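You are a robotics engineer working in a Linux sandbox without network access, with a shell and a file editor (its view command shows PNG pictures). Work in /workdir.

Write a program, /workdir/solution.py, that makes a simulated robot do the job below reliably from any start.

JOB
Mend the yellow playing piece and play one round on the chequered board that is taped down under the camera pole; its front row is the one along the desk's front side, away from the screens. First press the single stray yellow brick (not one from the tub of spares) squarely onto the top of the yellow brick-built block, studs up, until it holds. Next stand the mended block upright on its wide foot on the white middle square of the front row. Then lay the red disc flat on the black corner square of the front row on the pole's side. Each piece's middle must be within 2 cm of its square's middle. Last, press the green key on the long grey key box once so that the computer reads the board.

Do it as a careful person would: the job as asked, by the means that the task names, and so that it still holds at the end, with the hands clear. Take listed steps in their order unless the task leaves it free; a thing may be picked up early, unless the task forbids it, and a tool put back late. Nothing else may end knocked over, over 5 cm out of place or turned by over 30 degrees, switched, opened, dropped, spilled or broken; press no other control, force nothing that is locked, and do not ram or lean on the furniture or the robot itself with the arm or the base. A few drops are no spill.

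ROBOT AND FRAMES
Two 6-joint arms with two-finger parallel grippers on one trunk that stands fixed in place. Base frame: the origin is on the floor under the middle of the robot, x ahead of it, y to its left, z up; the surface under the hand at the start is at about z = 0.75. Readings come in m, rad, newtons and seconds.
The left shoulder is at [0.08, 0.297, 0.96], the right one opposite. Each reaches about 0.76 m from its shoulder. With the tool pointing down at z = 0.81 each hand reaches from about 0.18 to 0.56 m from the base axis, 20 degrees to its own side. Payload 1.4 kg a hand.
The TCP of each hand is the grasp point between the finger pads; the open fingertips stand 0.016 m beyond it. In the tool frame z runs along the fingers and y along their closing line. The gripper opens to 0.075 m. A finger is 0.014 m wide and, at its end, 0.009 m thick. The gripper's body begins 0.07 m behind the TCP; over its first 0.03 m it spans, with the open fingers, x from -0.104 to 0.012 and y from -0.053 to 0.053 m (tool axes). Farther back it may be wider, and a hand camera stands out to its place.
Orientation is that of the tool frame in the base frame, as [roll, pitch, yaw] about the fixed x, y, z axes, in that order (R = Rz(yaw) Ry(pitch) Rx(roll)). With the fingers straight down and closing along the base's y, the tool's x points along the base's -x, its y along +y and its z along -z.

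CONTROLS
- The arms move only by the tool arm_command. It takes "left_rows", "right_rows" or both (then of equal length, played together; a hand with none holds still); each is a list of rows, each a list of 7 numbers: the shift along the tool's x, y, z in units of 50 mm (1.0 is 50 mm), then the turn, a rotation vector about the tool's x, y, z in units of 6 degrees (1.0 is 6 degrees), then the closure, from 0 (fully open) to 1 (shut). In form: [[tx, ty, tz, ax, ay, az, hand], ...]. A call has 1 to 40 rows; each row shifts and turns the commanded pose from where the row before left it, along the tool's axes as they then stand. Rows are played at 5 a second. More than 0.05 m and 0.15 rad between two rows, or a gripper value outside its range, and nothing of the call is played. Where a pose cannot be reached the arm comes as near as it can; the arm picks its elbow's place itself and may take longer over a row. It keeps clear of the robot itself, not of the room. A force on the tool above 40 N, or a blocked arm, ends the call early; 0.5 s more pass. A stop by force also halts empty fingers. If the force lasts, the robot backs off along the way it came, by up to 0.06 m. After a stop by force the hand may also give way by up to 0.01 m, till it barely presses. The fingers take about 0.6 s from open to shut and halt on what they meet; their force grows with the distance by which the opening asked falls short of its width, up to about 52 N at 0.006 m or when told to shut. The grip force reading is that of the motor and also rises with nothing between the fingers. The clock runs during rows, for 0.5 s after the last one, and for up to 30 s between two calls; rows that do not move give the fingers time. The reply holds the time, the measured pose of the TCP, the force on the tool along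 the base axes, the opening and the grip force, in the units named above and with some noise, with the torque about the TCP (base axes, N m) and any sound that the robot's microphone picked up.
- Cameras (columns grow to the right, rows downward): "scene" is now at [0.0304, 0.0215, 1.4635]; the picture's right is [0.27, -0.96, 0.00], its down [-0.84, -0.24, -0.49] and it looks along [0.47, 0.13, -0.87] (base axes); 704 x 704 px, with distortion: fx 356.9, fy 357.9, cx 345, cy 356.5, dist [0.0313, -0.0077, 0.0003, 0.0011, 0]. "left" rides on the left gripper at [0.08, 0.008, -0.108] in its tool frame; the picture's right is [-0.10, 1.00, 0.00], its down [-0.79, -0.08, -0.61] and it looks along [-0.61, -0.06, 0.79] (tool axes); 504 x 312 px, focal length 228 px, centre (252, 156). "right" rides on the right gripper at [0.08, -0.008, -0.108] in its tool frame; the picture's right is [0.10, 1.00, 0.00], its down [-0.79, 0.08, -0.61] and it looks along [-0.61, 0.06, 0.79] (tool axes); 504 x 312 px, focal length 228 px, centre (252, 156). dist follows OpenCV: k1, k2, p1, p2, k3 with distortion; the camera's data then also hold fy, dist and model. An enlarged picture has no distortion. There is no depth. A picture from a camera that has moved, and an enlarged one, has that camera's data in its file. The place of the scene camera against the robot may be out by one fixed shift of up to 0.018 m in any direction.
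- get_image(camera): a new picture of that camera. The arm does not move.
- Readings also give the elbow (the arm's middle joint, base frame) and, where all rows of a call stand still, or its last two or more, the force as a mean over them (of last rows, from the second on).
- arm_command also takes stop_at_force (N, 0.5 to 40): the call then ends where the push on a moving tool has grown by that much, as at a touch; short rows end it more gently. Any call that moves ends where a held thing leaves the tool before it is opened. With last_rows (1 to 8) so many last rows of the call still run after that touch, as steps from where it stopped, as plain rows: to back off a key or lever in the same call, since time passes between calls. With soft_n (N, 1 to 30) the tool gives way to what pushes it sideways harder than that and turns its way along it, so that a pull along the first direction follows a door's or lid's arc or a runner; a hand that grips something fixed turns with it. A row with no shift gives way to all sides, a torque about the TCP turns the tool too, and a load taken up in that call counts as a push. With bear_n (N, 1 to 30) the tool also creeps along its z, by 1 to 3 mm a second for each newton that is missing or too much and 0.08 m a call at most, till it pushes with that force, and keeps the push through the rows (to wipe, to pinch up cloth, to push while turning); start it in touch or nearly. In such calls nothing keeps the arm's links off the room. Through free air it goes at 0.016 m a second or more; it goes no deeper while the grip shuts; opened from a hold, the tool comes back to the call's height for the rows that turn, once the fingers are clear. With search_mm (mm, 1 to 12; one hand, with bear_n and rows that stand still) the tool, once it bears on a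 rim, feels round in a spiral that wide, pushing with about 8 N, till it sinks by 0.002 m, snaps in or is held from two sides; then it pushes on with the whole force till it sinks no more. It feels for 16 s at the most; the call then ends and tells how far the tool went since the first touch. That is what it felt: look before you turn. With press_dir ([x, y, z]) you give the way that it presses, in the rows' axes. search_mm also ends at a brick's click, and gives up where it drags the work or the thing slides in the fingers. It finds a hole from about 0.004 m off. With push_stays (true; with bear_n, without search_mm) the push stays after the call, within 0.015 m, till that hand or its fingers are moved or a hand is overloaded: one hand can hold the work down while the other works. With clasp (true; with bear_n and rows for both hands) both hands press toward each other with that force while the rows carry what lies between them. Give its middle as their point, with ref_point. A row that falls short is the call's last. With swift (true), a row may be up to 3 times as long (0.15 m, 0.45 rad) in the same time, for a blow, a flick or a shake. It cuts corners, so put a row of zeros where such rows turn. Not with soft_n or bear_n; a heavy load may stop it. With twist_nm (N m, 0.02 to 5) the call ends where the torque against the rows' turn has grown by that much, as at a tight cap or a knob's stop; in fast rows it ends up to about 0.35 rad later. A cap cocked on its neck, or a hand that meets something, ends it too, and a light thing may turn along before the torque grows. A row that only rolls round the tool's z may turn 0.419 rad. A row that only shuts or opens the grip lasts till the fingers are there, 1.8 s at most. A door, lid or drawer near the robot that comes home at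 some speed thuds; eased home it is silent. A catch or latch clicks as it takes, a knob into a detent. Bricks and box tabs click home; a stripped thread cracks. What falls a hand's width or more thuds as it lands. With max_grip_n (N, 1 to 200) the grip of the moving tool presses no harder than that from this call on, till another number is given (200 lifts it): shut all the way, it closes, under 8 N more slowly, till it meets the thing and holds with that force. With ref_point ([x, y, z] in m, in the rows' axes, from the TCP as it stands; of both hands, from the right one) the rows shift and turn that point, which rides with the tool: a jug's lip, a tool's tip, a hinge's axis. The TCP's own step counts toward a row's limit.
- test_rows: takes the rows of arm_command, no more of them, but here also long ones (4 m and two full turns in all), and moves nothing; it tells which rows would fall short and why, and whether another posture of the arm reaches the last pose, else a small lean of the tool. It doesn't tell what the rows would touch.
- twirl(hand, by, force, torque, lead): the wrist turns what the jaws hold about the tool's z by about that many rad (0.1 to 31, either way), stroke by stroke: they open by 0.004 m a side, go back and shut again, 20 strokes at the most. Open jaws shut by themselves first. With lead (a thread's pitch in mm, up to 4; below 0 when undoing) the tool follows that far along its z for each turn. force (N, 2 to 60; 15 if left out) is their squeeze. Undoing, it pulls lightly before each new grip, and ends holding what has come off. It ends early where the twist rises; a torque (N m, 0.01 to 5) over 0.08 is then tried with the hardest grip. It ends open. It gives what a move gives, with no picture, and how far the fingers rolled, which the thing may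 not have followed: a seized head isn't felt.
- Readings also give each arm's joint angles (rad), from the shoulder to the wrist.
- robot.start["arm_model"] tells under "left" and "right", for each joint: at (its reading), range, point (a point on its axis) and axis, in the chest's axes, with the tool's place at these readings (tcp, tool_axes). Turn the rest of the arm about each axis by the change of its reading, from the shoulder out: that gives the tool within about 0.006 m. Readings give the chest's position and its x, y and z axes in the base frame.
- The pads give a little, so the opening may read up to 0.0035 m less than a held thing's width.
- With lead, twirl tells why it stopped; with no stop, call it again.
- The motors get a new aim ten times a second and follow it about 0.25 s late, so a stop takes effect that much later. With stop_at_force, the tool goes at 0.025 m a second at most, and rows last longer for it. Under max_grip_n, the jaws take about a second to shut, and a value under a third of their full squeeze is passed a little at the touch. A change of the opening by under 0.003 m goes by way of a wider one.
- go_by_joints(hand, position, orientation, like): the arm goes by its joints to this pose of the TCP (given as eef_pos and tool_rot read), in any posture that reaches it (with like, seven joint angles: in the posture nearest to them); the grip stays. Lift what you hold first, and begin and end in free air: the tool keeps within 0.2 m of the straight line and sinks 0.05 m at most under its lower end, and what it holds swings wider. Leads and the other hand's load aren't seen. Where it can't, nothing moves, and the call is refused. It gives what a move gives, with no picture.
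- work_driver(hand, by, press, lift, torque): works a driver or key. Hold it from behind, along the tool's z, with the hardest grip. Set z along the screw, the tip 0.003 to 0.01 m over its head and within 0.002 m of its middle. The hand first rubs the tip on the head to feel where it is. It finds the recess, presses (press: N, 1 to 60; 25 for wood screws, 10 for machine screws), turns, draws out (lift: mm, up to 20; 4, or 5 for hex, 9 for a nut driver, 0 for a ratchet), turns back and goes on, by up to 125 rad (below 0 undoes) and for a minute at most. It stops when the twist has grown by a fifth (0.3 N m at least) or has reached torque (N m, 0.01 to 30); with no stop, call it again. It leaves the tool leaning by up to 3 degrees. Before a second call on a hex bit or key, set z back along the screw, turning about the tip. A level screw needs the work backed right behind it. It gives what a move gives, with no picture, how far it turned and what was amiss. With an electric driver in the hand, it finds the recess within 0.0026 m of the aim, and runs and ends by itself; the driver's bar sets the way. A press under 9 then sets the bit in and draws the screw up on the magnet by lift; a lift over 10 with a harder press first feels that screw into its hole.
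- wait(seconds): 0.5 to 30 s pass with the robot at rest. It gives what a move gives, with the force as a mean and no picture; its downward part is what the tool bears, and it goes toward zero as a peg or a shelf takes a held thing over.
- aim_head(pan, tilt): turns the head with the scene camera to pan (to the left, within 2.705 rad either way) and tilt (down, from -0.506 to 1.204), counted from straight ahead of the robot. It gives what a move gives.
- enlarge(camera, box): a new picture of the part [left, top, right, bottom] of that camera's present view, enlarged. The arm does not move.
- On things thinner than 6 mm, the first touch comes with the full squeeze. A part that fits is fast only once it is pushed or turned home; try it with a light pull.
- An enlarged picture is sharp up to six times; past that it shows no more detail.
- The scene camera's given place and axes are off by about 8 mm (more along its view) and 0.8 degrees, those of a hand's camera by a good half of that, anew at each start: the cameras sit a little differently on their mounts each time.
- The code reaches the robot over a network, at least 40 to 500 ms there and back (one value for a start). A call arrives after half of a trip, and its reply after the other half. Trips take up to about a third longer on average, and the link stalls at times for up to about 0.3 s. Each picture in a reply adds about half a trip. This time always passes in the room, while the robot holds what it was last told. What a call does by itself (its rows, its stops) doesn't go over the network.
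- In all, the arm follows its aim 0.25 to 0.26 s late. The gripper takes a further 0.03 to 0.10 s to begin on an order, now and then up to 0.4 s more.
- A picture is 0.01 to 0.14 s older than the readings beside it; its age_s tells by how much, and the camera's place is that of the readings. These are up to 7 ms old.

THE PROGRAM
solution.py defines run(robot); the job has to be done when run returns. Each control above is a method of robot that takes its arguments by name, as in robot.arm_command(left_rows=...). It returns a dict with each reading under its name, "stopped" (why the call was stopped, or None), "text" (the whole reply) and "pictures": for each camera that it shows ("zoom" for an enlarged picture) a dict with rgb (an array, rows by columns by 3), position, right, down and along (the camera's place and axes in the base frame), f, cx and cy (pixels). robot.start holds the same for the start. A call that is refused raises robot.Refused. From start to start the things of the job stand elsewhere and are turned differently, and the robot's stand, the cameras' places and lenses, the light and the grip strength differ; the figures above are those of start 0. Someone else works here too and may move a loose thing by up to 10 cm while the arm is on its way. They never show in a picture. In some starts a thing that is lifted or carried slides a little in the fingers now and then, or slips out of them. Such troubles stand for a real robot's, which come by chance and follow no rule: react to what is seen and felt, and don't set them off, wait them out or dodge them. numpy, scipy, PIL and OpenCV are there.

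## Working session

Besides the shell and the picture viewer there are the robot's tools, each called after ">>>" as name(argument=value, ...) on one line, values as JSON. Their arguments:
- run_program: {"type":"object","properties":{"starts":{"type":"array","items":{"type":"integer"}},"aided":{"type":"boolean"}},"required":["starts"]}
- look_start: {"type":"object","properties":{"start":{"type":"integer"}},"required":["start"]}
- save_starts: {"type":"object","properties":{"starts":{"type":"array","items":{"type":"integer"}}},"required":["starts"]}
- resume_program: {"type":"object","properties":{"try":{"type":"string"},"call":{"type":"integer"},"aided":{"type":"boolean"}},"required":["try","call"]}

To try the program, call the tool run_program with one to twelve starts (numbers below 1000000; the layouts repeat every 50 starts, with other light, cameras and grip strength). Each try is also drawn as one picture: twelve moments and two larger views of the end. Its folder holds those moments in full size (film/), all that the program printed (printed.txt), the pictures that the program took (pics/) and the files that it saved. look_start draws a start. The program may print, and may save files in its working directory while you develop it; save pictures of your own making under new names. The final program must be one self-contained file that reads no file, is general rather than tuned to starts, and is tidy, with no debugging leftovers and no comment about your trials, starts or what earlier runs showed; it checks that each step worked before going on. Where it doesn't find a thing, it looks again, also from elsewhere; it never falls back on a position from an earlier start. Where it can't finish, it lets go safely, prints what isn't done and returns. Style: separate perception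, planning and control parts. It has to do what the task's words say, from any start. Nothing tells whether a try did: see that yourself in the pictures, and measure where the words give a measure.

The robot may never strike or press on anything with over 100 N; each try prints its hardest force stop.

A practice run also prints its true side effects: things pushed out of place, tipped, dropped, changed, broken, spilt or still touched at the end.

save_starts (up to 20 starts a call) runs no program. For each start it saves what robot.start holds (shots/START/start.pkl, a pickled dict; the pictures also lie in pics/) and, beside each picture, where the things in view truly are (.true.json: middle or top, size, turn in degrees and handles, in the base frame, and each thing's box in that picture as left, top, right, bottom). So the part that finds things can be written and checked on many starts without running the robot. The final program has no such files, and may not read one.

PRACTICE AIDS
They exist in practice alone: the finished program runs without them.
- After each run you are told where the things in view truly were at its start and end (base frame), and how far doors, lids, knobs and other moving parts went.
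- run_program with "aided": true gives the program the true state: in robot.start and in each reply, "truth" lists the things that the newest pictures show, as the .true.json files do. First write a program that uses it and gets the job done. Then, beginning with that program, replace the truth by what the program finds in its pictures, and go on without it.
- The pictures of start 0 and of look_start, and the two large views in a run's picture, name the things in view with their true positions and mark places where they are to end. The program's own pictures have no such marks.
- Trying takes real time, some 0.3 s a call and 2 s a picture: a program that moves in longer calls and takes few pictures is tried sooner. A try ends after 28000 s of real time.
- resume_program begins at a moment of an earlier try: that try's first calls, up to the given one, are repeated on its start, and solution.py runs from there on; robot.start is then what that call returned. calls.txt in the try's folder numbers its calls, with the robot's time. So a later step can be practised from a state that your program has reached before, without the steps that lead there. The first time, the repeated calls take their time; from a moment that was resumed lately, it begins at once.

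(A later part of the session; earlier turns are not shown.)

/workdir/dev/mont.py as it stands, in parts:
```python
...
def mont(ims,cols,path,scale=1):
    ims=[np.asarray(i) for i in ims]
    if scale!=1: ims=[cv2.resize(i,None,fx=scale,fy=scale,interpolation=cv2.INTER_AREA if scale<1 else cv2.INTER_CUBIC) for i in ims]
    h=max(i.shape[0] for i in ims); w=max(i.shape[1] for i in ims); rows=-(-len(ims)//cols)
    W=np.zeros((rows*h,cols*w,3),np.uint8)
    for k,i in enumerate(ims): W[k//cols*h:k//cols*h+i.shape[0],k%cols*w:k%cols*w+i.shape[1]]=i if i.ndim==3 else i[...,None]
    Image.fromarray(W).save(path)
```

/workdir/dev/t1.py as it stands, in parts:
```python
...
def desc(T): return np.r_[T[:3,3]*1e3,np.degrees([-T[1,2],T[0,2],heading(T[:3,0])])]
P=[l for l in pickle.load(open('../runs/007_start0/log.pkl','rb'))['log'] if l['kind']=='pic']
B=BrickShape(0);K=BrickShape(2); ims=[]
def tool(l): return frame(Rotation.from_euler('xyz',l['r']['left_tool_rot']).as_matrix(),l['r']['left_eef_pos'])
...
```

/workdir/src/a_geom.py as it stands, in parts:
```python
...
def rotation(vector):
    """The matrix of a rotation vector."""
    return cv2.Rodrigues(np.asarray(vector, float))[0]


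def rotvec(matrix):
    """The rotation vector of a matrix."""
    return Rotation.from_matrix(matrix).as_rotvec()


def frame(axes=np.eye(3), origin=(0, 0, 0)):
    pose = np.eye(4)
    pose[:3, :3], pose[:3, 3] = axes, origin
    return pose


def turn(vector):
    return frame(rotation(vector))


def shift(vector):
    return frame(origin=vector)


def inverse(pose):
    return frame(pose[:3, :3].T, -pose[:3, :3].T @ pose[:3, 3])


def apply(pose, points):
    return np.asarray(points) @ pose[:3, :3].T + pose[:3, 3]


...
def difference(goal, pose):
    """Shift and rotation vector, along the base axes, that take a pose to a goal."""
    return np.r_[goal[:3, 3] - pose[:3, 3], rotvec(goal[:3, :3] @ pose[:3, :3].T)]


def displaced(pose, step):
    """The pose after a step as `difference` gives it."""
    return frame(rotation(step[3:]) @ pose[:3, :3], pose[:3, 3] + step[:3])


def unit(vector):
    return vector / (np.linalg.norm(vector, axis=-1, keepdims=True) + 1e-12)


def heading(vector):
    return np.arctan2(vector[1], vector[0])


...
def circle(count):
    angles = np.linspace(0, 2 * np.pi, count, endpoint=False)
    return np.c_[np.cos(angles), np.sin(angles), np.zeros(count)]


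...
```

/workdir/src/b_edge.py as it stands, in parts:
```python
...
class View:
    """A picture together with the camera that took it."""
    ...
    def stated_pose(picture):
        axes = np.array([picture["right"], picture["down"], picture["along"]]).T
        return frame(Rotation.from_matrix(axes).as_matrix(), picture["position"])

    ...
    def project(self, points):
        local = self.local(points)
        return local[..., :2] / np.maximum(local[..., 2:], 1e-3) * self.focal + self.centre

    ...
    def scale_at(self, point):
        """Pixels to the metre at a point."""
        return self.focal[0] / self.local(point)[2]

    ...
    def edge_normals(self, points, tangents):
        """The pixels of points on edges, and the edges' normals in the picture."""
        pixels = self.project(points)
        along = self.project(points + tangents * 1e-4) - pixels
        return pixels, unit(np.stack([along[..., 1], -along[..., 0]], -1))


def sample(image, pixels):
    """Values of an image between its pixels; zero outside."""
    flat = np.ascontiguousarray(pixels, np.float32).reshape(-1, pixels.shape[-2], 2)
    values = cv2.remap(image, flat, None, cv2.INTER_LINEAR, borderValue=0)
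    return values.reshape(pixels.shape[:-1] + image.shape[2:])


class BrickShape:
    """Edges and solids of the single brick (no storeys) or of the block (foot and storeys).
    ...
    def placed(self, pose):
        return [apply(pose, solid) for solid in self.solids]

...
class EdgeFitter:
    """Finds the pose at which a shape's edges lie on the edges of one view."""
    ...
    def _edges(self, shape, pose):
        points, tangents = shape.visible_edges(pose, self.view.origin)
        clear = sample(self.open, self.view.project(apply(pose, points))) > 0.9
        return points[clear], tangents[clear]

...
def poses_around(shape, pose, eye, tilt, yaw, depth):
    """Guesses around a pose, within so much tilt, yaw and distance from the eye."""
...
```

View /workdir/dev/m1.png

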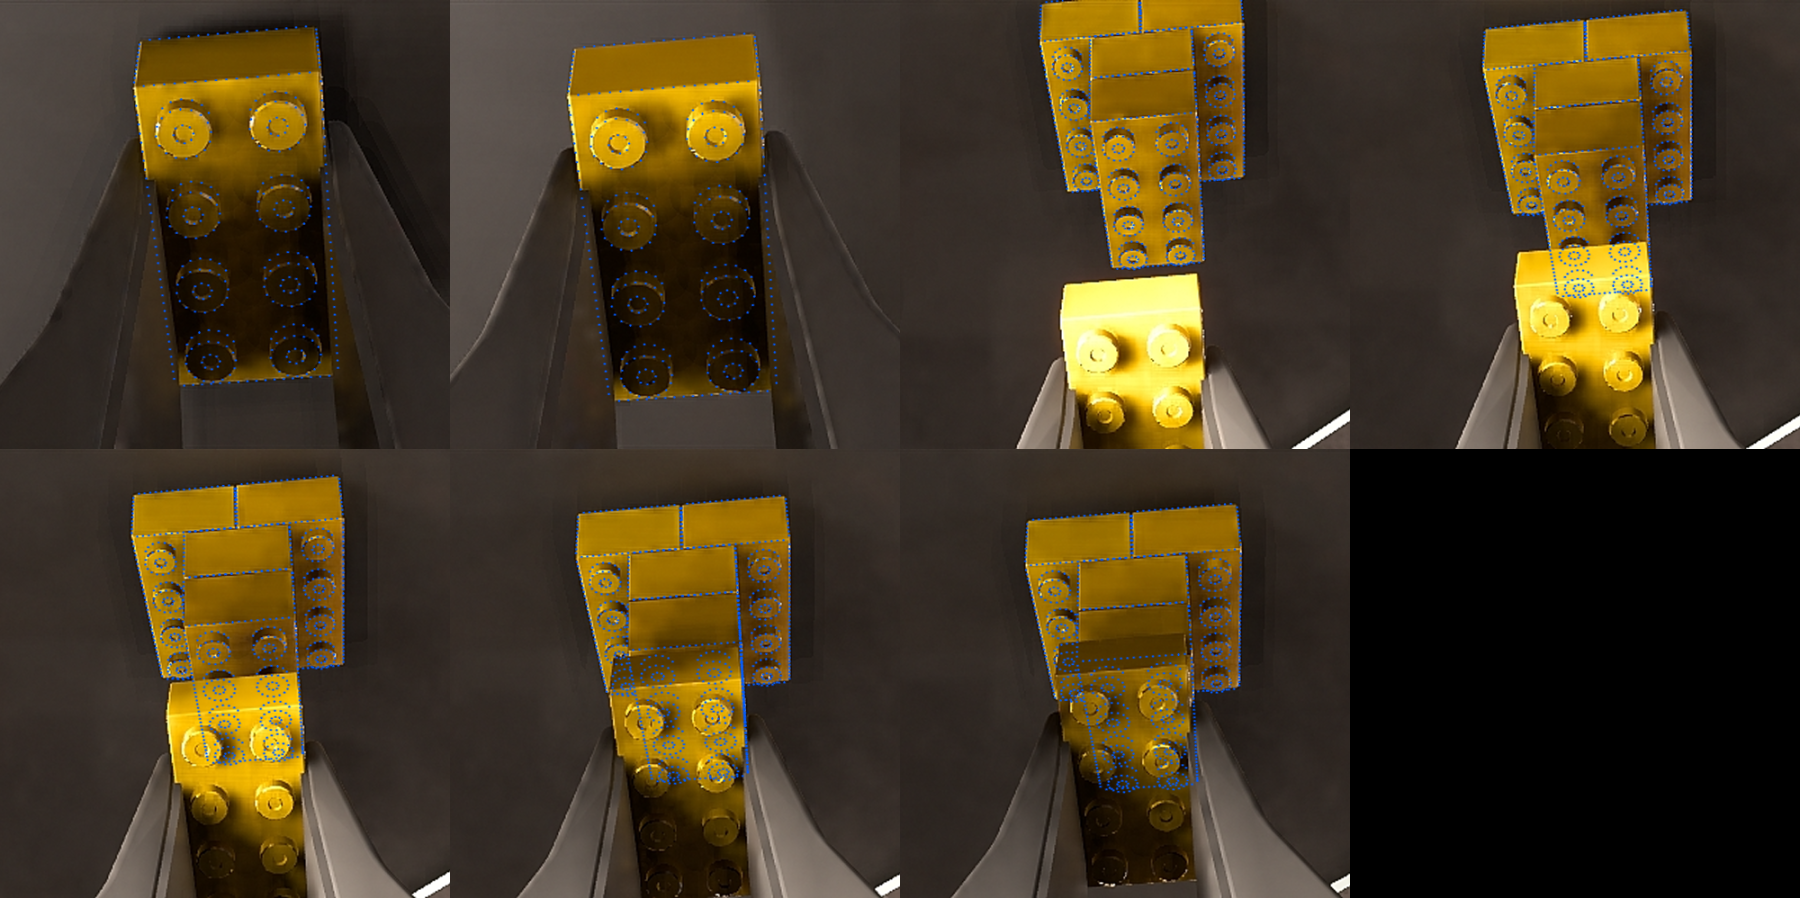

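```bash
cd /workdir/src && python3 - <<'EOF'
import pickle,numpy as np
S,N=pickle.load(open('/workdir/dev/finger.pkl','rb')); print(np.round((S[[1,2,3,4,5]]-[-0.0012,0,0.0044])*1e3,1).tolist())
s=pickle.load(open('/workdir/shots/0/start.pkl','rb')); print(s['arm_model']['left']); print({k:(v if k!='rgb' else 0) for k,v in s['pictures']['scene'].items()}); print({k:(v if k!='rgb' else 0) for k,v in s['pictures']['left'].items()})
EOF
cat > c_hand.py <<'EOF'


FINGER_EDGES = np.array([                  # tool x, distance behind the pad, tool z
    [[6.1, 0.2, -2.4], [6.2, 3.3, -52.4]],
    [[5.2, 0.0, 14.5], [-3.8, 0.0, 14.6]],
    [[-8.5, -0.3, 11.1], [-37.7, 1.2, -21.6]],
    [[7.7, 2.2, 9.6], [7.9, 5.6, -10.3]],
    [[8.1, 6.3, -15.3], [8.1, 16.7, -40.0]]]) * MM
FINGER_EDGE_POINTS = (20, 4, 14, 10, 14)


def finger_solids(tool, opening):
    """The two fingers' corners, for masking what they hide."""
    corners = FINGER_EDGES.reshape(-1, 3) + Y * opening / 2
    return [apply(tool, corners * [1, side, 1]) for side in (-1, 1)]


def calibrate_mount(picture, tool, opening):
    """The hand camera's pose in the tool frame, corrected so that the fingers' edges fit."""
    view = View(picture, inverse(tool) @ View.stated_pose(picture))
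    points = np.concatenate([np.linspace(a, b, n) for (a, b), n in zip(FINGER_EDGES, FINGER_EDGE_POINTS)])
    tangents = np.repeat(unit(FINGER_EDGES[:, 1] - FINGER_EDGES[:, 0]), FINGER_EDGE_POINTS, 0)
    points, tangents = (np.r_[a, a * [1, -1, 1]] for a in (points + Y * opening / 2, tangents))
    nx, ny = view.edge_normals(points, tangents)[1].T
    grey = cv2.GaussianBlur(np.log(view.rgb.astype(np.float32).mean(2) + 10), (0, 0), 0.9)
    gradient = np.dstack([cv2.Sobel(grey, cv2.CV_32F, 1, 0), cv2.Sobel(grey, cv2.CV_32F, 0, 1)]) / 8

    def merit(offsets):
        gx, gy = np.moveaxis(sample(gradient, view.project(points - offsets[:, None])), -1, 0)
        strength = np.clip(abs(gx * nx + gy * ny) - abs(gx * ny - gy * nx), 0, None)
        return (strength / (strength + 0.04)).mean(1)

    sideways, forward = np.arange(-12, 12.1, 0.6), np.arange(-22, 22.1, 1.5)
    grid = np.array(list(itertools.product(sideways, sideways, forward))) @ view.pose[:3, :3].T
    best = grid[np.concatenate([merit(part * MM) for part in np.array_split(grid, 16)]).argmax()]
    simplex = best + np.r_[np.zeros((1, 3)), np.eye(3) / 2]
    result = minimize(lambda offset: -merit(offset[None] * MM)[0], best, method="Nelder-Mead",
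                      options=dict(initial_simplex=simplex, xatol=0.02, fatol=1e-4))
    return shift(result.x * MM) @ view.pose
EOF
cat > e_chain.py <<'EOF'


# ======================================================================================
# Planning
# ======================================================================================

MOVING_JOINTS = [0, 1, 3, 4, 5, 6]
FINGERS_DOWN = turn(Y * np.pi)


def tool_pose(position, yaw, lean=0.0):
    """Fingers down with the hand camera behind; a lean points the fingers forward."""
    return shift(position) @ turn(Z * yaw) @ turn(-Y * lean) @ FINGERS_DOWN


class Chain:
    """The kinematics of one arm."""

    def __init__(self, start, side):
        model = start["arm_model"][side]
        chest = frame(np.array(start["chest axes"]).T, start["chest position"])
        self.rest = np.array(model["at"])[MOVING_JOINTS]
        self.low, self.high = np.array(model["range"])[MOVING_JOINTS].T
        self.points = apply(chest, np.array(model["point"])[MOVING_JOINTS])
        self.axes = unit(np.array(model["axis"])[MOVING_JOINTS] @ chest[:3, :3].T)
        self.tool = chest @ frame(np.array(model["tool_axes"]).T, model["tcp"])
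        self.tool[:3, :3] = Rotation.from_matrix(self.tool[:3, :3]).as_matrix()

    def forward(self, angles):
        """The tool's pose, the joints' places and the Jacobian."""
        axes, origin = np.eye(3), np.zeros(3)
        places, directions = np.zeros((2, 6, 3))
        for i, (point, axis) in enumerate(zip(self.points, self.axes)):
            places[i], directions[i] = axes @ point + origin, axes @ axis
            axes = axes @ rotation(axis * (angles[i] - self.rest[i]))
            origin = places[i] - axes @ point
        pose = frame(axes, origin) @ self.tool
        return pose, places, np.r_[np.cross(directions, pose[:3, 3] - places).T, directions.T]
EOF
cat > g_arm.py <<'EOF'


# ======================================================================================
# Control
# ======================================================================================

FULL_OPENING = 75 * MM
ROW_SHIFT, ROW_TURN = 50 * MM, 6 * DEG
HAND_PICTURE = np.array([504, 312])


class Link:
    """The robot together with its latest readings."""

    def __init__(self, robot):
        self.robot = robot
        self.readings = robot.start

    def act(self, control, **arguments):
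        self.readings = getattr(self.robot, control)(**arguments)
        return self.readings

    def picture(self, camera, box=None):
        if box is None:
            return self.robot.get_image(camera=camera)["pictures"][camera]
        return self.robot.enlarge(camera=camera, box=[float(edge) for edge in box])["pictures"]["zoom"]


class Arm:
    """One arm with its gripper and hand camera."""

    def __init__(self, link, side):
        self.link, self.side = link, side
        start = link.robot.start
        self.chain = Chain(start, side)
        self.command = self.pose
        self.closure = 0.0
        self.lens = start["pictures"][side]
        self.mount = calibrate_mount(self.lens, self.pose, self.opening)

    def _reading(self, name):
        return np.array(self.link.readings[f"{self.side}_{name}"], float)

    @property
    def pose(self):
        return frame(Rotation.from_euler("xyz", self._reading("tool_rot")).as_matrix(), self._reading("eef_pos"))

    @property
    def angles(self):
        return self._reading("joint angles")[MOVING_JOINTS]

    @property
    def opening(self):
        return float(self._reading("opening"))

    def follow(self, poses, opening=None, **options):
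        """Plays one row to each pose; returns why the arm stopped early, if it did."""
        if opening is not None:
            self.closure = float(np.clip(1 - opening / FULL_OPENING, 0, 1))
        for first in range(0, len(poses), 40):
            rows = []
            for pose in poses[first:first + 40]:
                step = inverse(self.command) @ pose
                rows.append([*(step[:3, 3] / ROW_SHIFT), *(rotvec(step[:3, :3]) / ROW_TURN), self.closure])
                self.command = pose
            reply = self.link.act("arm_command", **{f"{self.side}_rows": np.array(rows).tolist()}, **options)
            if reply["stopped"]:
                self.command = self.pose
                return reply["stopped"]
        return None

    def move(self, *goals, step=25 * MM, rest=1, **options):
        """Goes in straight lines from goal to goal."""
        poses = [self.command]
        for goal in goals:
            origin = poses[-1]
            way = difference(goal, origin)
            count = int(np.ceil(max(np.linalg.norm(way[:3]) / step, np.linalg.norm(way[3:]) / 0.1, 1)))
            poses += [displaced(origin, way * (i + 1) / count) for i in range(count)]
        return self.follow(poses[1:] + poses[-1:] * rest, **options)

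    def set_opening(self, opening, **options):
        return self.follow([self.command] * 2, opening=opening, **options)

    def run_in(self, goal, direction, tolerance=0.5 * MM, tries=4):
        """Comes to rest on a goal, every joint arriving from the same side as in a move along
        the direction. The joints' friction then leaves a steady lag, which the command makes up."""
        jacobian = self.chain.forward(self.angles)[2]
        rates = np.linalg.solve(jacobian, np.r_[direction, 0, 0, 0])
        sides = np.where(abs(rates) > 0.3, np.sign(rates), 1)
        retreat = -jacobian @ (rates * 6 * MM + sides * [0.012, 0.02, 0.02, 0.016, 0.014, 0.016])
        retreat[:3] -= direction * max(0, retreat[:3] @ direction + 6 * MM)
        lag = difference(self.command, self.pose)
        for _ in range(tries):
            aim = displaced(goal, lag)
            self.follow([displaced(aim, retreat * share) for share in (1, 1, 0.6, 0.3, 0.1, 0, 0)])
            lag, miss = difference(self.command, self.pose), difference(goal, self.pose)
            if np.linalg.norm(miss[:3]) < tolerance and np.linalg.norm(miss[3:]) < 10 * tolerance:
                break

    def look(self, point=None, span=None):
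        """The hand camera's view; enlarged, if asked, to so much around a point."""
        camera, box = self.pose @ self.mount, None
        if point is not None:
            whole = View(self.lens, camera)
            half = np.clip(span * whole.scale_at(point), HAND_PICTURE[1] / 6, HAND_PICTURE[1]) / 2
            half = half * HAND_PICTURE / HAND_PICTURE[1]
            middle = np.clip(whole.project(point) + 0.5, half, HAND_PICTURE - half)
            box = np.r_[middle - half, middle + half]
        return View(self.link.picture(self.side, box), camera)
EOF
cat > /workdir/dev/logx.py <<'EOF'
# appended to the program for development only
import pickle as _pk, time as _tm, sys as _sys
np.set_printoptions(precision=1,suppress=True,linewidth=200)
LOG=[]
def desc(T): return np.r_[T[:3,3]*1e3,np.degrees([-T[1,2],T[0,2],heading(T[:3,0])])]
def mmdeg(d): return np.r_[d[:3]*1e3,np.degrees(d[3:])]
_act=Link.act
def act(self,control,**k):
    r=_act(self,control,**k); LOG.append(dict(kind='move',control=control,args=k,r={a:b for a,b in r.items() if a not in('pictures','truth','arm_model')})); return r
Link.act=act
_look=Arm.look
def look(self,*a,**k):
    v=_look(self,*a,**k); LOG.append(dict(kind='pic',cam=self.side,tag=_sys._getframe(1).f_code.co_name,view=dict(v.__dict__),tool=self.pose,opening=self.opening,time=self.link.readings['time'],fits=[])); v.log=LOG[-1]; return v
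Arm.look=look
_search=EdgeFitter.search
def search(self,shape,*a,**k):
    s,T=_search(self,shape,*a,**k)
    if hasattr(self.view,'log'): self.view.log['fits'].append((s,T,self.view.project(apply(T,self._edges(shape,T)[0])),getattr(shape,'storeys',-1)))
    return s,T
EdgeFitter.search=search
_run=run
def run(robot):
    try: _run(robot)
    finally: _pk.dump(dict(log=LOG,start=robot.start),open('log.pkl','wb'))
EOF
cat > /workdir/dev/w.py <<'EOF'
# python3 w.py run sel cols scale : montage of logged views with fits
import pickle,sys,glob; sys.path.insert(0,'/workdir/dev'); from mont import *
d=sorted(glob.glob('/workdir/runs/%03d_*'%int(sys.argv[1])))[0]
P=[l for l in pickle.load(open(d+'/log.pkl','rb'))['log'] if l['kind']=='pic']
sel=sys.argv[2].split(',') if len(sys.argv)>2 and sys.argv[2] else None
if sel: sel=[x for s in sel for x in ([str(i) for i in range(int(s.split('-')[0]),int(s.split('-')[1])+1)] if '-' in s else [s])]
ims=[]
for k,l in enumerate(P):
    if sel is None or l['tag'] in sel or str(k) in sel:
        im=l['view']['rgb'].copy()
        if len(sys.argv)<=5:
          for f in l['fits']:
            for u in f[2]: cv2.circle(im,tuple(np.round(np.clip(u,-999,999)*16).astype(int)),6,(0,90,255),-1,cv2.LINE_AA,4)
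        if im.shape[0]>312: im=cv2.resize(im,(312,312),interpolation=cv2.INTER_AREA) if len(sys.argv)<=6 else im
        cv2.putText(im,'%d %s t%.0f %s'%(k,l['tag'],l['time'],' '.join('%.2f'%f[0] for f in l['fits'])),(4,16),0,0.55,(0,255,255),1); ims.append(im)
mont(ims,int(sys.argv[3]) if len(sys.argv)>3 else 4,'/workdir/dev/m1.png',float(sys.argv[4]) if len(sys.argv)>4 else 0.8)
EOF
cat > /workdir/dev/x1.py <<'EOF'

B=BrickShape(0);K=BrickShape(2);K3=BrickShape(3)
def show(a,tag):
    r=a.link.readings; h=a.side
    print(tag,'t',r['time'],a.pose[:3,3]*1e3,'lag',mmdeg(difference(a.command,a.pose)),'F',r.get(h+'_mean force') or r[h+'_wrist_force'],'op',a.opening,r['stopped'] and r['stopped'][:90],[(k,v) for k,v in r.items() if 'sound' in k or 'heard' in k or 'went' in k])
def loc(a,S,G,span,tilt,yaw,depth,rad,hidden=(),tag=''):
    v=a.look(apply(G,S.middle),span); v.log['tag']=tag
    s,T=EdgeFitter(v,list(hidden)+finger_solids(a.pose,a.opening)).search(S,poses_around(S,G,v.origin,tilt*DEG,yaw*DEG,depth*MM),rad*MM); print(tag,'%.2f'%s,desc(T)); return T,v
def flip(T,ref):
    T2=T@turn(Z*np.pi); return T if np.trace(T[:3,:3].T@ref[:3,:3])>np.trace(T2[:3,:3].T@ref[:3,:3]) else T2
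def prep(robot):
    L=Link(robot); a=Arm(L,'left'); r=Arm(L,'right'); T={t['name']:t for t in robot.start['truth']}
    r.move(tool_pose([0.25,-0.35,0.95],0))
    b=np.array(T['top brick']['centre']); k=np.array(T['middle brick']['centre']); b[2]=k[2]=0.75
    G=frame(rotation(Z*T['top brick']['yaw']*DEG),b); ref=tool_pose(b,heading(b-[0.06,0.3,0])-0.3); G=flip(G@FINGERS_DOWN,ref)@FINGERS_DOWN
    a.move(G@shift([0,0,0.06])@FINGERS_DOWN,opening=0.05)
    G,_=loc(a,B,G,0.08,5,6,8,20,tag='brick')
    a.move(G@shift([0,0,0.032])@FINGERS_DOWN,opening=0.034); a.run_in(G@shift([0,0,0.032])@FINGERS_DOWN,-Z)
    G,_=loc(a,B,G,0.05,3,0,4,6,tag='brick')
    a.run_in(G@shift([0,0,0.026])@FINGERS_DOWN,-Z); show(a,'above')
    a.move(shift(-Z*0.02)@a.command,step=0.002,stop_at_force=4); show(a,'touch')
    a.move(shift(Z*0.002)@a.command); a.set_opening(0); show(a,'shut')
    a.move(shift(Z*0.05)@a.command)
    H,_=loc(a,B,a.pose@shift([0,0,0.017])@FINGERS_DOWN,0.042,4,0,4,6,tag='held'); H=inverse(a.pose)@H; print('inhand',desc(FINGERS_DOWN@H))
    G=frame(rotation(Z*T['middle brick']['yaw']*DEG),k); ref=tool_pose(k,heading(k-[0.06,0.3,0])); G=flip(G@FINGERS_DOWN,ref)@FINGERS_DOWN
    a.move(G@shift([0.01,0,0.0288+0.03])@inverse(H))
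    G,_=loc(a,K,G,0.08,5,6,8,20,B.placed(a.pose@H),tag='block')
    for gap in(0.015,0.006,0.004,0.004):
        goal=G@shift([0,0,0.0288+gap])@inverse(H); a.move(goal); a.run_in(goal,-G[:3,2],0.0003); print('miss',mmdeg(difference(goal,a.pose)))
        G,_=loc(a,K,G,0.055,3,0,4,4,B.placed(a.pose@H),tag='hover'); print('  rel',desc(inverse(G)@a.pose@H))
    return a,G,H
def rel(a,G,H,tag):
    H2,_=loc(a,B,a.pose@H,0.042,3,0,0,4,tag='held');G,_=loc(a,K,G,0.055,3,0,4,6,B.placed(H2),tag=tag); print('  rel',desc(inverse(G)@H2),'inhand',desc(FINGERS_DOWN@inverse(a.pose)@H2)); return G
def run(robot):
    a,G,H=prep(robot)
    for i in range(8):
        a.move(shift(-G[:3,2]*0.003)@a.command,step=0.001,rest=3); show(a,'down')
        G=rel(a,G,H,'down')
        if 'click' in a.link.readings['text']: print(a.link.readings['text'][-400:]); break
    a.move(shift(Z*0.03)@a.command,step=0.005); show(a,'up'); G=rel(a,a.pose@H@shift([0,0,-0.0288]),H,'up')
EOF
cat > /workdir/dev/mk.sh <<'EOF'
#!/bin/bash
# mk.sh [experiment] : builds solution.py (with the logger)
cd /workdir; cat src/*.py ${1:+dev/$1} dev/logx.py > solution.py; python3 -c "import ast;ast.parse(open('solution.py').read())"
EOF
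chmod +x /workdir/dev/mk.sh; /workdir/dev/mk.sh x1.py; cd /workdir; python3 - <<'EOF'
exec(open('solution.py').read())
import pickle,time
for i in range(3):
    s=pickle.load(open(f'shots/{i}/start.pkl','rb')); t=time.time()
    T=frame(Rotation.from_euler('xyz',s['left_tool_rot']).as_matrix(),s['left_eef_pos'])
    print(calibrate_mount(s['pictures']['left'],T,s['left_opening'])[:3,3]*1e3,time.time()-t, mmdeg(difference(T,Chain(s,'left').forward(np.array(s['left_joint angles'])[MOVING_JOINTS])[0])))
EOF
```

```text
[[[6.1, 0.2, -2.4], [6.2, 3.3, -52.4]], [[5.2, 0.0, 14.5], [-3.8, -0.0, 14.6]], [[-8.5, -0.3, 11.1], [-37.7, 1.2, -21.6]], [[7.7, 2.2, 9.6], [7.9, 5.6, -10.3]], [[8.1, 6.3, -15.3], [8.1, 16.7, -40.0]]]
{'at': [0.16982, 0.08779, 0.0, 1.86977, 1.17722, 1.56347, 0.16808], 'range': [[-2.58309, 3.01942], [-1.53589, 2.05949], [0.0, 0.0], [0.03491, 3.05433], [-1.53589, 1.53589], [0.03491, 3.10669], [-2.05949, 2.05949]], 'point': [[0.06, 0.3, -0.0409], [0.0797, 0.2966, 0.0], [0.0797, 0.2966, 0.0], [0.1025, 0.2927, 0.263], [0.3485, 0.2505, 0.2262], [0.3879, 0.2438, 0.1524], [0.3492, 0.2502, 0.1169]], 'axis': [[0.0, 0.0, -1.0], [0.169, 0.9856, 0.0], [0.0, 0.0, 0.0], [0.169, 0.9856, 0.0], [0.169, 0.9856, 0.0], [0.9856, -0.169, 0.0068], [-0.0055, 0.0083, 1.0]], 'slides': [False, False, False, False, False, False, False], 'tcp': [0.3059, 0.2491, -0.0144], 'tool_axes': [[-1.0, 0.0018, -0.0055], [0.0019, 1.0, -0.0083], [0.0055, -0.0083, -1.0]]}
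{'position': array([0.0304, 0.0215, 1.4635]), 'right': array([ 0.2709, -0.9626,  0.    ]), 'down': array([-0.8417, -0.2368, -0.4853]), 'along': array([ 0.4671,  0.1314, -0.8744]), 'f': 356.9, 'cx': 345.0, 'cy': 356.5, 'fy': 357.9, 'dist': array([ 0.0313, -0.0077,  0.0003,  0.0011,  0.    ]), 'model': 'radial', 'age_s': 0.111, 'rgb': 0}
{'position': array([0.2252, 0.2573, 1.0529]), 'right': array([ 0.0992,  0.995 , -0.0076]), 'down': array([ 0.7833, -0.0734,  0.6174]), 'along': array([ 0.6137, -0.0673, -0.7867]), 'f': 227.8, 'cx': 252.0, 'cy': 156.0, 'age_s': 0.121, 'rgb': 0}
[  73.     3.8 -101.6] 0.7903141975402832 [ 0.1  0.1 -0.4 -0.   0.  -0. ]
[  84.     8.8 -111.7] 0.746788501739502 [ 0.1 -0.   0.1  0.   0.  -0.1]
[  83.4    8.3 -106.2] 0.7378385066986084 [-0.1 -0.2  0.1  0.1 -0.1 -0. ]
```

>>> run_program(starts=[0], aided=true)

```text
start 0: the program ran to its end; ended at 99 s after 71 calls; force stops 0; side effects: block/cap is still touched; picture: runs/008_start0/film.png
truly, at the start (base frame, m): middle brick middle [0.296, 0.117, 0.774], turned 129.0 degrees; block middle [0.302, 0.122, 0.755], turned 129.0 degrees; front centre square top [0.479, 0.163, 0.753], turned -90.0 degrees; disc middle [0.254, 0.031, 0.753], turned -83.0 degrees; front right square top [0.479, 0.105, 0.753], turned -90.0 degrees; read key middle [0.499, -0.144, 0.782], slid to -0.0 (shut 0.0, open 0.002); top brick middle [0.27, 0.23, 0.755], turned -90.0 degrees; lower brick middle [0.296, 0.117, 0.764], turned 129.0 degrees; foot brick middle [0.29, 0.112, 0.755], turned 129.0 degrees; hint key middle [0.499, -0.178, 0.781], slid to -0.0 (shut 0.0, open 0.002); new key middle [0.499, -0.212, 0.781], slid to -0.0 (shut 0.0, open 0.002); key box middle [0.495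, -0.22, 0.765], turned -90.0 degrees; save key middle [0.499, -0.246, 0.781], slid to -0.0 (shut 0.0, open 0.002); level dial middle [0.497, -0.29, 0.788], turned to 0.0 degrees (shut 0.0, open 70.0); white wire middle [0.5, 0.5, 0.754]; camera shutter middle [0.523, 0.141, 1.225], slid to 0.022 (shut 0.0, open 0.022)
truly, at the end (base frame, m): middle brick middle [0.295, 0.118, 0.774], turned 129.0 degrees; block middle [0.302, 0.123, 0.755], turned 129.0 degrees; front centre square top [0.479, 0.163, 0.753], turned -90.0 degrees; disc middle [0.254, 0.031, 0.753], turned -83.0 degrees; front right square top [0.479, 0.105, 0.753], turned -90.0 degrees; read key middle [0.499, -0.144, 0.782], slid to -0.0 (shut 0.0, open 0.002); top brick middle [0.292, 0.12, 0.787], turned -51.0 degrees; lower brick middle [0.295, 0.118, 0.764], turned 129.0 degrees; foot brick middle [0.289, 0.113, 0.755], turned 129.0 degrees; level dial middle [0.497, -0.29, 0.788], turned to 0.0 degrees (shut 0.0, open 70.0); save key middle [0.499, -0.246, 0.781], slid to -0.0 (shut 0.0, open 0.002); new key middle [0.499, -0.212, 0.781], slid to -0.0 (shut 0.0, open 0.002); key box middle [0.495, -0.22, 0.765], turned -90.0 degrees; hint key middle [0.499, -0.178, 0.781], slid to -0.0 (shut 0.0, open 0.002); piece tray middle [0.525, -0.435, 0.761], turned -90.0 degrees; kitchen scale tare button middle [0.434, -0.675, 0.769], slid to -0.0 (shut 0.0, open 0.002)
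truly, parts that move: read key slides from 0 (shut) to 2 (open) mm: -0 at the start, -0 to -0 on the way, -0 at the end; hint key slides from 0 (shut) to 2 (open) mm: -0 at the start, -0 to -0 on the way, -0 at the end; new key slides from 0 (shut) to 2 (open) mm: -0 at the start, -0 to -0 on the way, -0 at the end; save key slides from 0 (shut) to 2 (open) mm: -0 at the start, -0 to -0 on the way, -0 at the end; level dial turns from 0 (shut) to 70 (open) degrees: 0 at the start, 0 to 0 on the way, 0 at the end; camera shutter slides from 0 (shut) to 22 (open) mm: 22 at the start, 22 to 22 on the way, 22 at the end; kitchen scale tare button slides from 0 (shut) to 2 (open) mm: -0 at the start, -0 to -0 on the way, -0 at the end
 []
held 0.73 [292.5 104.1 779.1  -3.2  -1.6 -49.8]
down 0.75 [292.4 102.5 748.6  -3.1  -0.8 -50.1]
  rel [ 0.4  0.4 30.6  0.5 -0.6  0.3] inhand [  1.5   0.1 -18.2   0.8  -1.2   0.1]
down t 78.6 [291.9 105.8 795. ] lag [-1.7  0.2 -5.6  0.3  0.2  0.1] F [0.08, 0.83, 3.06] op 0.0145 None []
held 0.73 [292.9 103.9 777.   -3.   -1.6 -49.8]
down 0.75 [292.5 102.7 748.3  -3.   -0.7 -50.1]
  rel [ 0.7  0.4 28.7  0.7 -0.6  0.3] inhand [  1.4   0.1 -18.    0.9  -1.1   0.1]
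down t 81.1 [291.7 105.6 794.5] lag [-1.4  0.2 -8.1  0.2  0.4  0.1] F [0.51, 0.4, 4.4] op 0.0145 None []
held 0.73 [292.8 103.7 776.4  -3.1  -1.7 -49.9]
down 0.75 [292.5 102.5 748.   -3.   -0.9 -50.1]
  rel [ 0.8  0.3 28.4  0.6 -0.6  0.2] inhand [  1.5   0.1 -18.2   0.8  -1.2   0.1]
down t 83.9 [291.4 105.6 793.9] lag [ -1.1   0.1 -10.5   0.2   0.4   0.1] F [-0.01, 0.61, 5.57] op 0.0145 None []
held 0.74 [292.5 103.8 775.9  -2.8  -1.9 -49.8]
down 0.75 [292.3 102.5 747.9  -3.2  -1.  -50.1]
  rel [ 0.6  0.3 28.1  0.9 -0.2  0.2] inhand [  1.4   0.1 -18.    1.1  -1.    0.1]
down t 86.5 [291.7 105.4 792.5] lag [ -1.3   0.1 -12.1   0.2   0.4   0.1] F [-0.68, 1.46, 7.97] op 0.0145 None []
held 0.73 [292.5 104.  775.1  -2.5  -1.5 -49.8]
down 0.75 [292.4 102.5 747.2  -3.   -0.8 -50.1]
  rel [ 0.2  0.4 27.9  0.9 -0.   0.3] inhand [  0.9   0.2 -17.5   1.   -0.6   0.2]
down t 89.2 [291.7 105.4 792.2] lag [ -1.3  -0.1 -14.8   0.2   0.4   0.1] F [-0.61, 1.3, 9.43] op 0.0145 None []
held 0.73 [292.5 104.  774.9  -2.5  -1.4 -49.9]
down 0.74 [292.4 102.4 747.   -3.2  -0.7 -50.1]
  rel [ 0.2  0.3 27.9  1.   0.   0.2] inhand [  0.8   0.2 -17.4   0.9  -0.5   0.1]
down t 92.2 [291.7 105.4 791.9] lag [ -1.2  -0.2 -17.5   0.1   0.4   0. ] F [-0.98, 1.59, 11.73] op 0.0145 None []
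held 0.72 [292.4 104.1 774.6  -2.6  -1.2 -49.9]
down 0.76 [292.4 102.5 746.8  -3.3  -0.9 -50.1]
  rel [ 0.3  0.3 27.9  0.7  0.4  0.2] inhand [  0.8   0.1 -17.3   0.6  -0.5   0.1]
down t 95.3 [291.6 105.2 791.7] lag [ -1.1  -0.2 -20.3   0.    0.5   0. ] F [-0.47, 1.38, 12.76] op 0.0145 None []
held 0.71 [292.4 103.7 774.2  -2.6  -1.4 -49.9]
down 0.74 [292.4 102.2 746.7  -4.   -1.6 -50.1]
  rel [ 0.8  0.3 27.5  0.8  1.2  0.2] inhand [  1.    0.1 -17.6   0.7  -0.6   0. ]
up t 98.5 [287.1 109.3 798.4] lag [ 3.4 -4.3  3.  -0.9 -0.5  0.1] F [0.4, -0.2, -1.6] op 0.0145 None []
held 0.72 [287.9 107.7 780.3  -2.2  -0.6 -49.8]
up 0.75 [291.5 103.5 749.2  -3.1  -0.7 -50. ]
  rel [-4.  -0.8 31.3  0.5  0.8  0.1] inhand [  1.4   0.  -18.1   0.6  -1.1   0.1]
```

```bash
cd /workdir/dev; head -32 ../runs/008_start0/printed.txt | cut -c1-200; python3 w.py 8 "0,1,2,3,4,7,9,11,13,17,23,25" 4 0.9
```

```text
brick 0.80 [268.8 217.7 749.   -2.7  -1.4 -89.3]
brick 0.80 [267.6 218.7 748.1  -3.   -1.6 -89.2]
above t 27.0 [266.2 220.2 773.5] lag [-1.2  1.1 -1.3  0.4  0.2  0.3] F [-0.4, 1.7, 1.4] op 0.0342 None []
touch t 28.9 [266.9 220.5 765.4] lag [0. 0. 0. 0. 0. 0.] F [1.6, -1.3, 1.2] op 0.0342 stopped in row 7 (left hand): the force on the tool changed by as much as was asked; the c []
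shut t 31.1 [265.8 221.5 765.4] lag [ 1.1 -1.   2.  -0.2 -0.3 -0.1] F [0.92, -0.79, -0.16] op 0.0145 None []
held 0.75 [262.9 221.3 796.   -2.9  -1.1 -89.1]
inhand [  1.2   0.  -17.8   0.3  -0.6   0.1]
block 0.73 [292.5 101.9 748.5  -3.8  -0.5 -50.4]
miss [-0.7  0.1 -0.7  0.1  0.3 -0. ]
hover 0.75 [293.1 101.9 748.8  -3.5  -1.2 -50. ]
  rel [ 0.4  0.6 44.2 -0.6 -0.  -0.4]
miss [-0.2  0.7 -0.1 -0.1  0.2 -0. ]
hover 0.75 [292.7 102.3 748.4  -3.5  -1.2 -50.1]
  rel [ 1.2 -0.  35.3  0.1 -0.   0.1]
miss [ 0.2 -0.1 -0.9  0.1 -0.   0.4]
hover 0.76 [292.7 102.8 748.7  -3.1  -0.8 -49.9]
  rel [-0.1 -0.6 33.4 -0.  -0.6 -0.5]
miss [ 0.2  0.1 -0.6  0.   0.1 -0. ]
hover 0.76 [292.5 102.2 748.6  -3.1  -0.9 -50.1]
  rel [-0.2  0.3 33.4  0.   0.   0.2]
down t 75.9 [291.4 106.1 797.2] lag [-1.2  0.  -4.8  0.3  0.2  0.1] F [0.35, 0.82, 2.07] op 0.0145 None []
held 0.73 [292.5 104.1 779.1  -3.2  -1.6 -49.8]
down 0.75 [292.4 102.5 748.6  -3.1  -0.8 -50.1]
  rel [ 0.4  0.4 30.6  0.5 -0.6  0.3] inhand [  1.5   0.1 -18.2   0.8  -1.2   0.1]
down t 78.6 [291.9 105.8 795. ] lag [-1.7  0.2 -5.6  0.3  0.2  0.1] F [0.08, 0.83, 3.06] op 0.0145 None []
held 0.73 [292.9 103.9 777.   -3.   -1.6 -49.8]
down 0.75 [292.5 102.7 748.3  -3.   -0.7 -50.1]
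  rel [ 0.7  0.4 28.7  0.7 -0.6  0.3] inhand [  1.4   0.1 -18.    0.9  -1.1   0.1]
down t 81.1 [291.7 105.6 794.5] lag [-1.4  0.2 -8.1  0.2  0.4  0.1] F [0.51, 0.4, 4.4] op 0.0145 None []
held 0.73 [292.8 103.7 776.4  -3.1  -1.7 -49.9]
down 0.75 [292.5 102.5 748.   -3.   -0.9 -50.1]
  rel [ 0.8  0.3 28.4  0.6 -0.6  0.2] inhand [  1.5   0.1 -18.2   0.8  -1.2   0.1]
```

View /workdir/dev/m1.png

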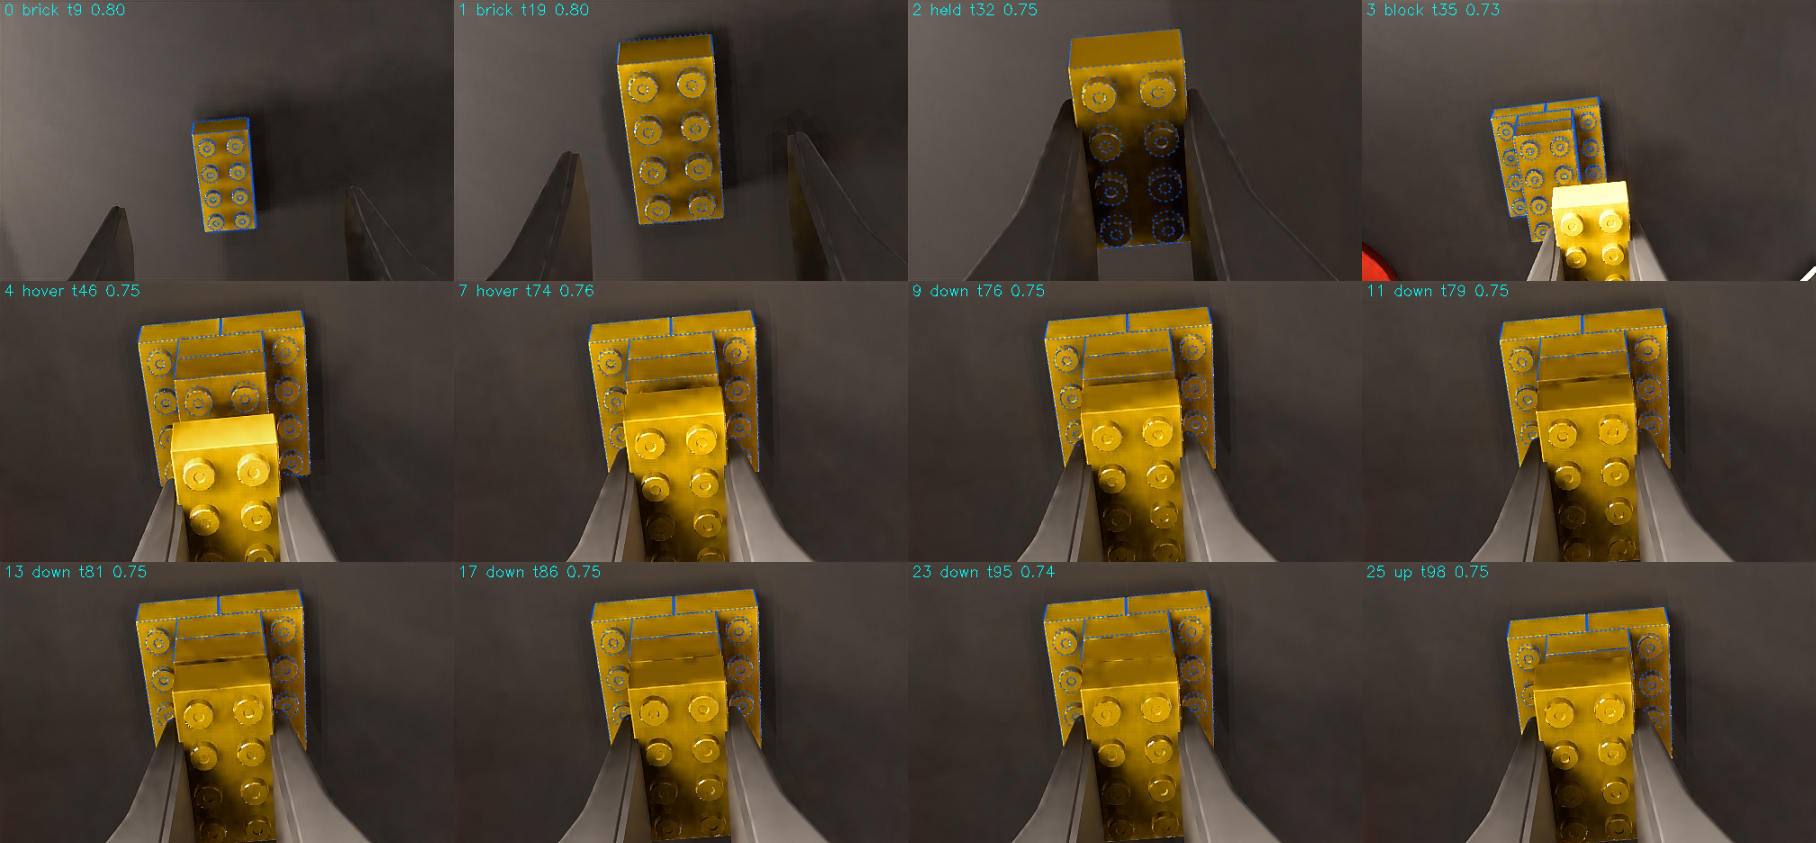

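```bash
cd /workdir/dev; python3 - <<'EOF'
s=open('x1.py').read()
s=s[:s.index('def run(robot)')].replace("for gap in(0.015,0.006,0.004,0.004)","for gap in(0.012,0.004)")
open('x0.py','w').write(s)
open('x1.py','w').write(s+'''
def run(robot):
    a,G,H=prep(robot)
    a.move(shift(-G[:3,2]*0.008)@a.command,step=0.002,rest=3); show(a,'down')
    G=rel(a,G,H,'down')
    for f in(12,17,22,26,30):
        a.follow([a.command]*8,bear_n=f); show(a,'bear %d'%f); t=a.link.readings['text']; print(t[t.index('head pan'):])
        G=rel(a,G,H,'down')
        if 'click' in t: break
    a.command=a.pose
    a.move(shift(Z*0.03)@a.command,step=0.005); show(a,'up'); G=rel(a,a.pose@H@shift([0,0,-0.0288]),H,'up')
''')
EOF
./mk.sh x1.py; python3 - <<'EOF'
import pickle,json,numpy as np
for i in range(40):
    T={t['name']:t for t in json.load(open(f'/workdir/shots/{i}/pics/000_scene.true.json'))} if 0 else None
import glob; print(glob.glob('/workdir/shots/0/*')+glob.glob('/workdir/shots/0/pics/*'))
EOF
cat summ.py
```

```text
['/workdir/shots/0/start.pkl', '/workdir/shots/0/pics', '/workdir/shots/0/pics/000_scene.png', '/workdir/shots/0/pics/000_left.json', '/workdir/shots/0/pics/000_left.png', '/workdir/shots/0/pics/000_scene.json', '/workdir/shots/0/pics/000_scene.true.json', '/workdir/shots/0/pics/000_right.true.json', '/workdir/shots/0/pics/000_right.png', '/workdir/shots/0/pics/000_left.true.json', '/workdir/shots/0/pics/000_right.json']
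import json,pickle,glob,os,numpy as np
for i in sorted(int(os.path.basename(p)) for p in glob.glob('shots/*')):
    T={}
    for f in glob.glob(f'shots/{i}/pics/*.true.json'):
        for t in json.load(open(f))['things']: T[t['name']]=t
    s=pickle.load(open(f'shots/{i}/start.pkl','rb'))
    def g(n):
        t=T.get(n)
        if not t: return '-'
        c=t.get('centre',t.get('top'))
        return '%.3f %.3f %.3f y%4s t%s'%(*c,int(t.get('yaw',0)),t.get('tilt',''))
    print(i,'| mid',g('middle brick'),'| top',g('top brick'),'| disc',g('disc'),T['disc']['size'],'| sq',g('front centre square'),T['front centre square']['size'],'| key',g('read key'), '|box',g('key box'))
    extra=set(T)-{'middle brick','block','front centre square','disc','front right square','read key','top brick','lower brick','foot brick','hint key','new key','key box','save key','level dial','white wire','camera shutter'}
    print('    ',s['left_eef_pos'],s['right_eef_pos'],s['head pan, tilt'],g('front right square'),extra)
```

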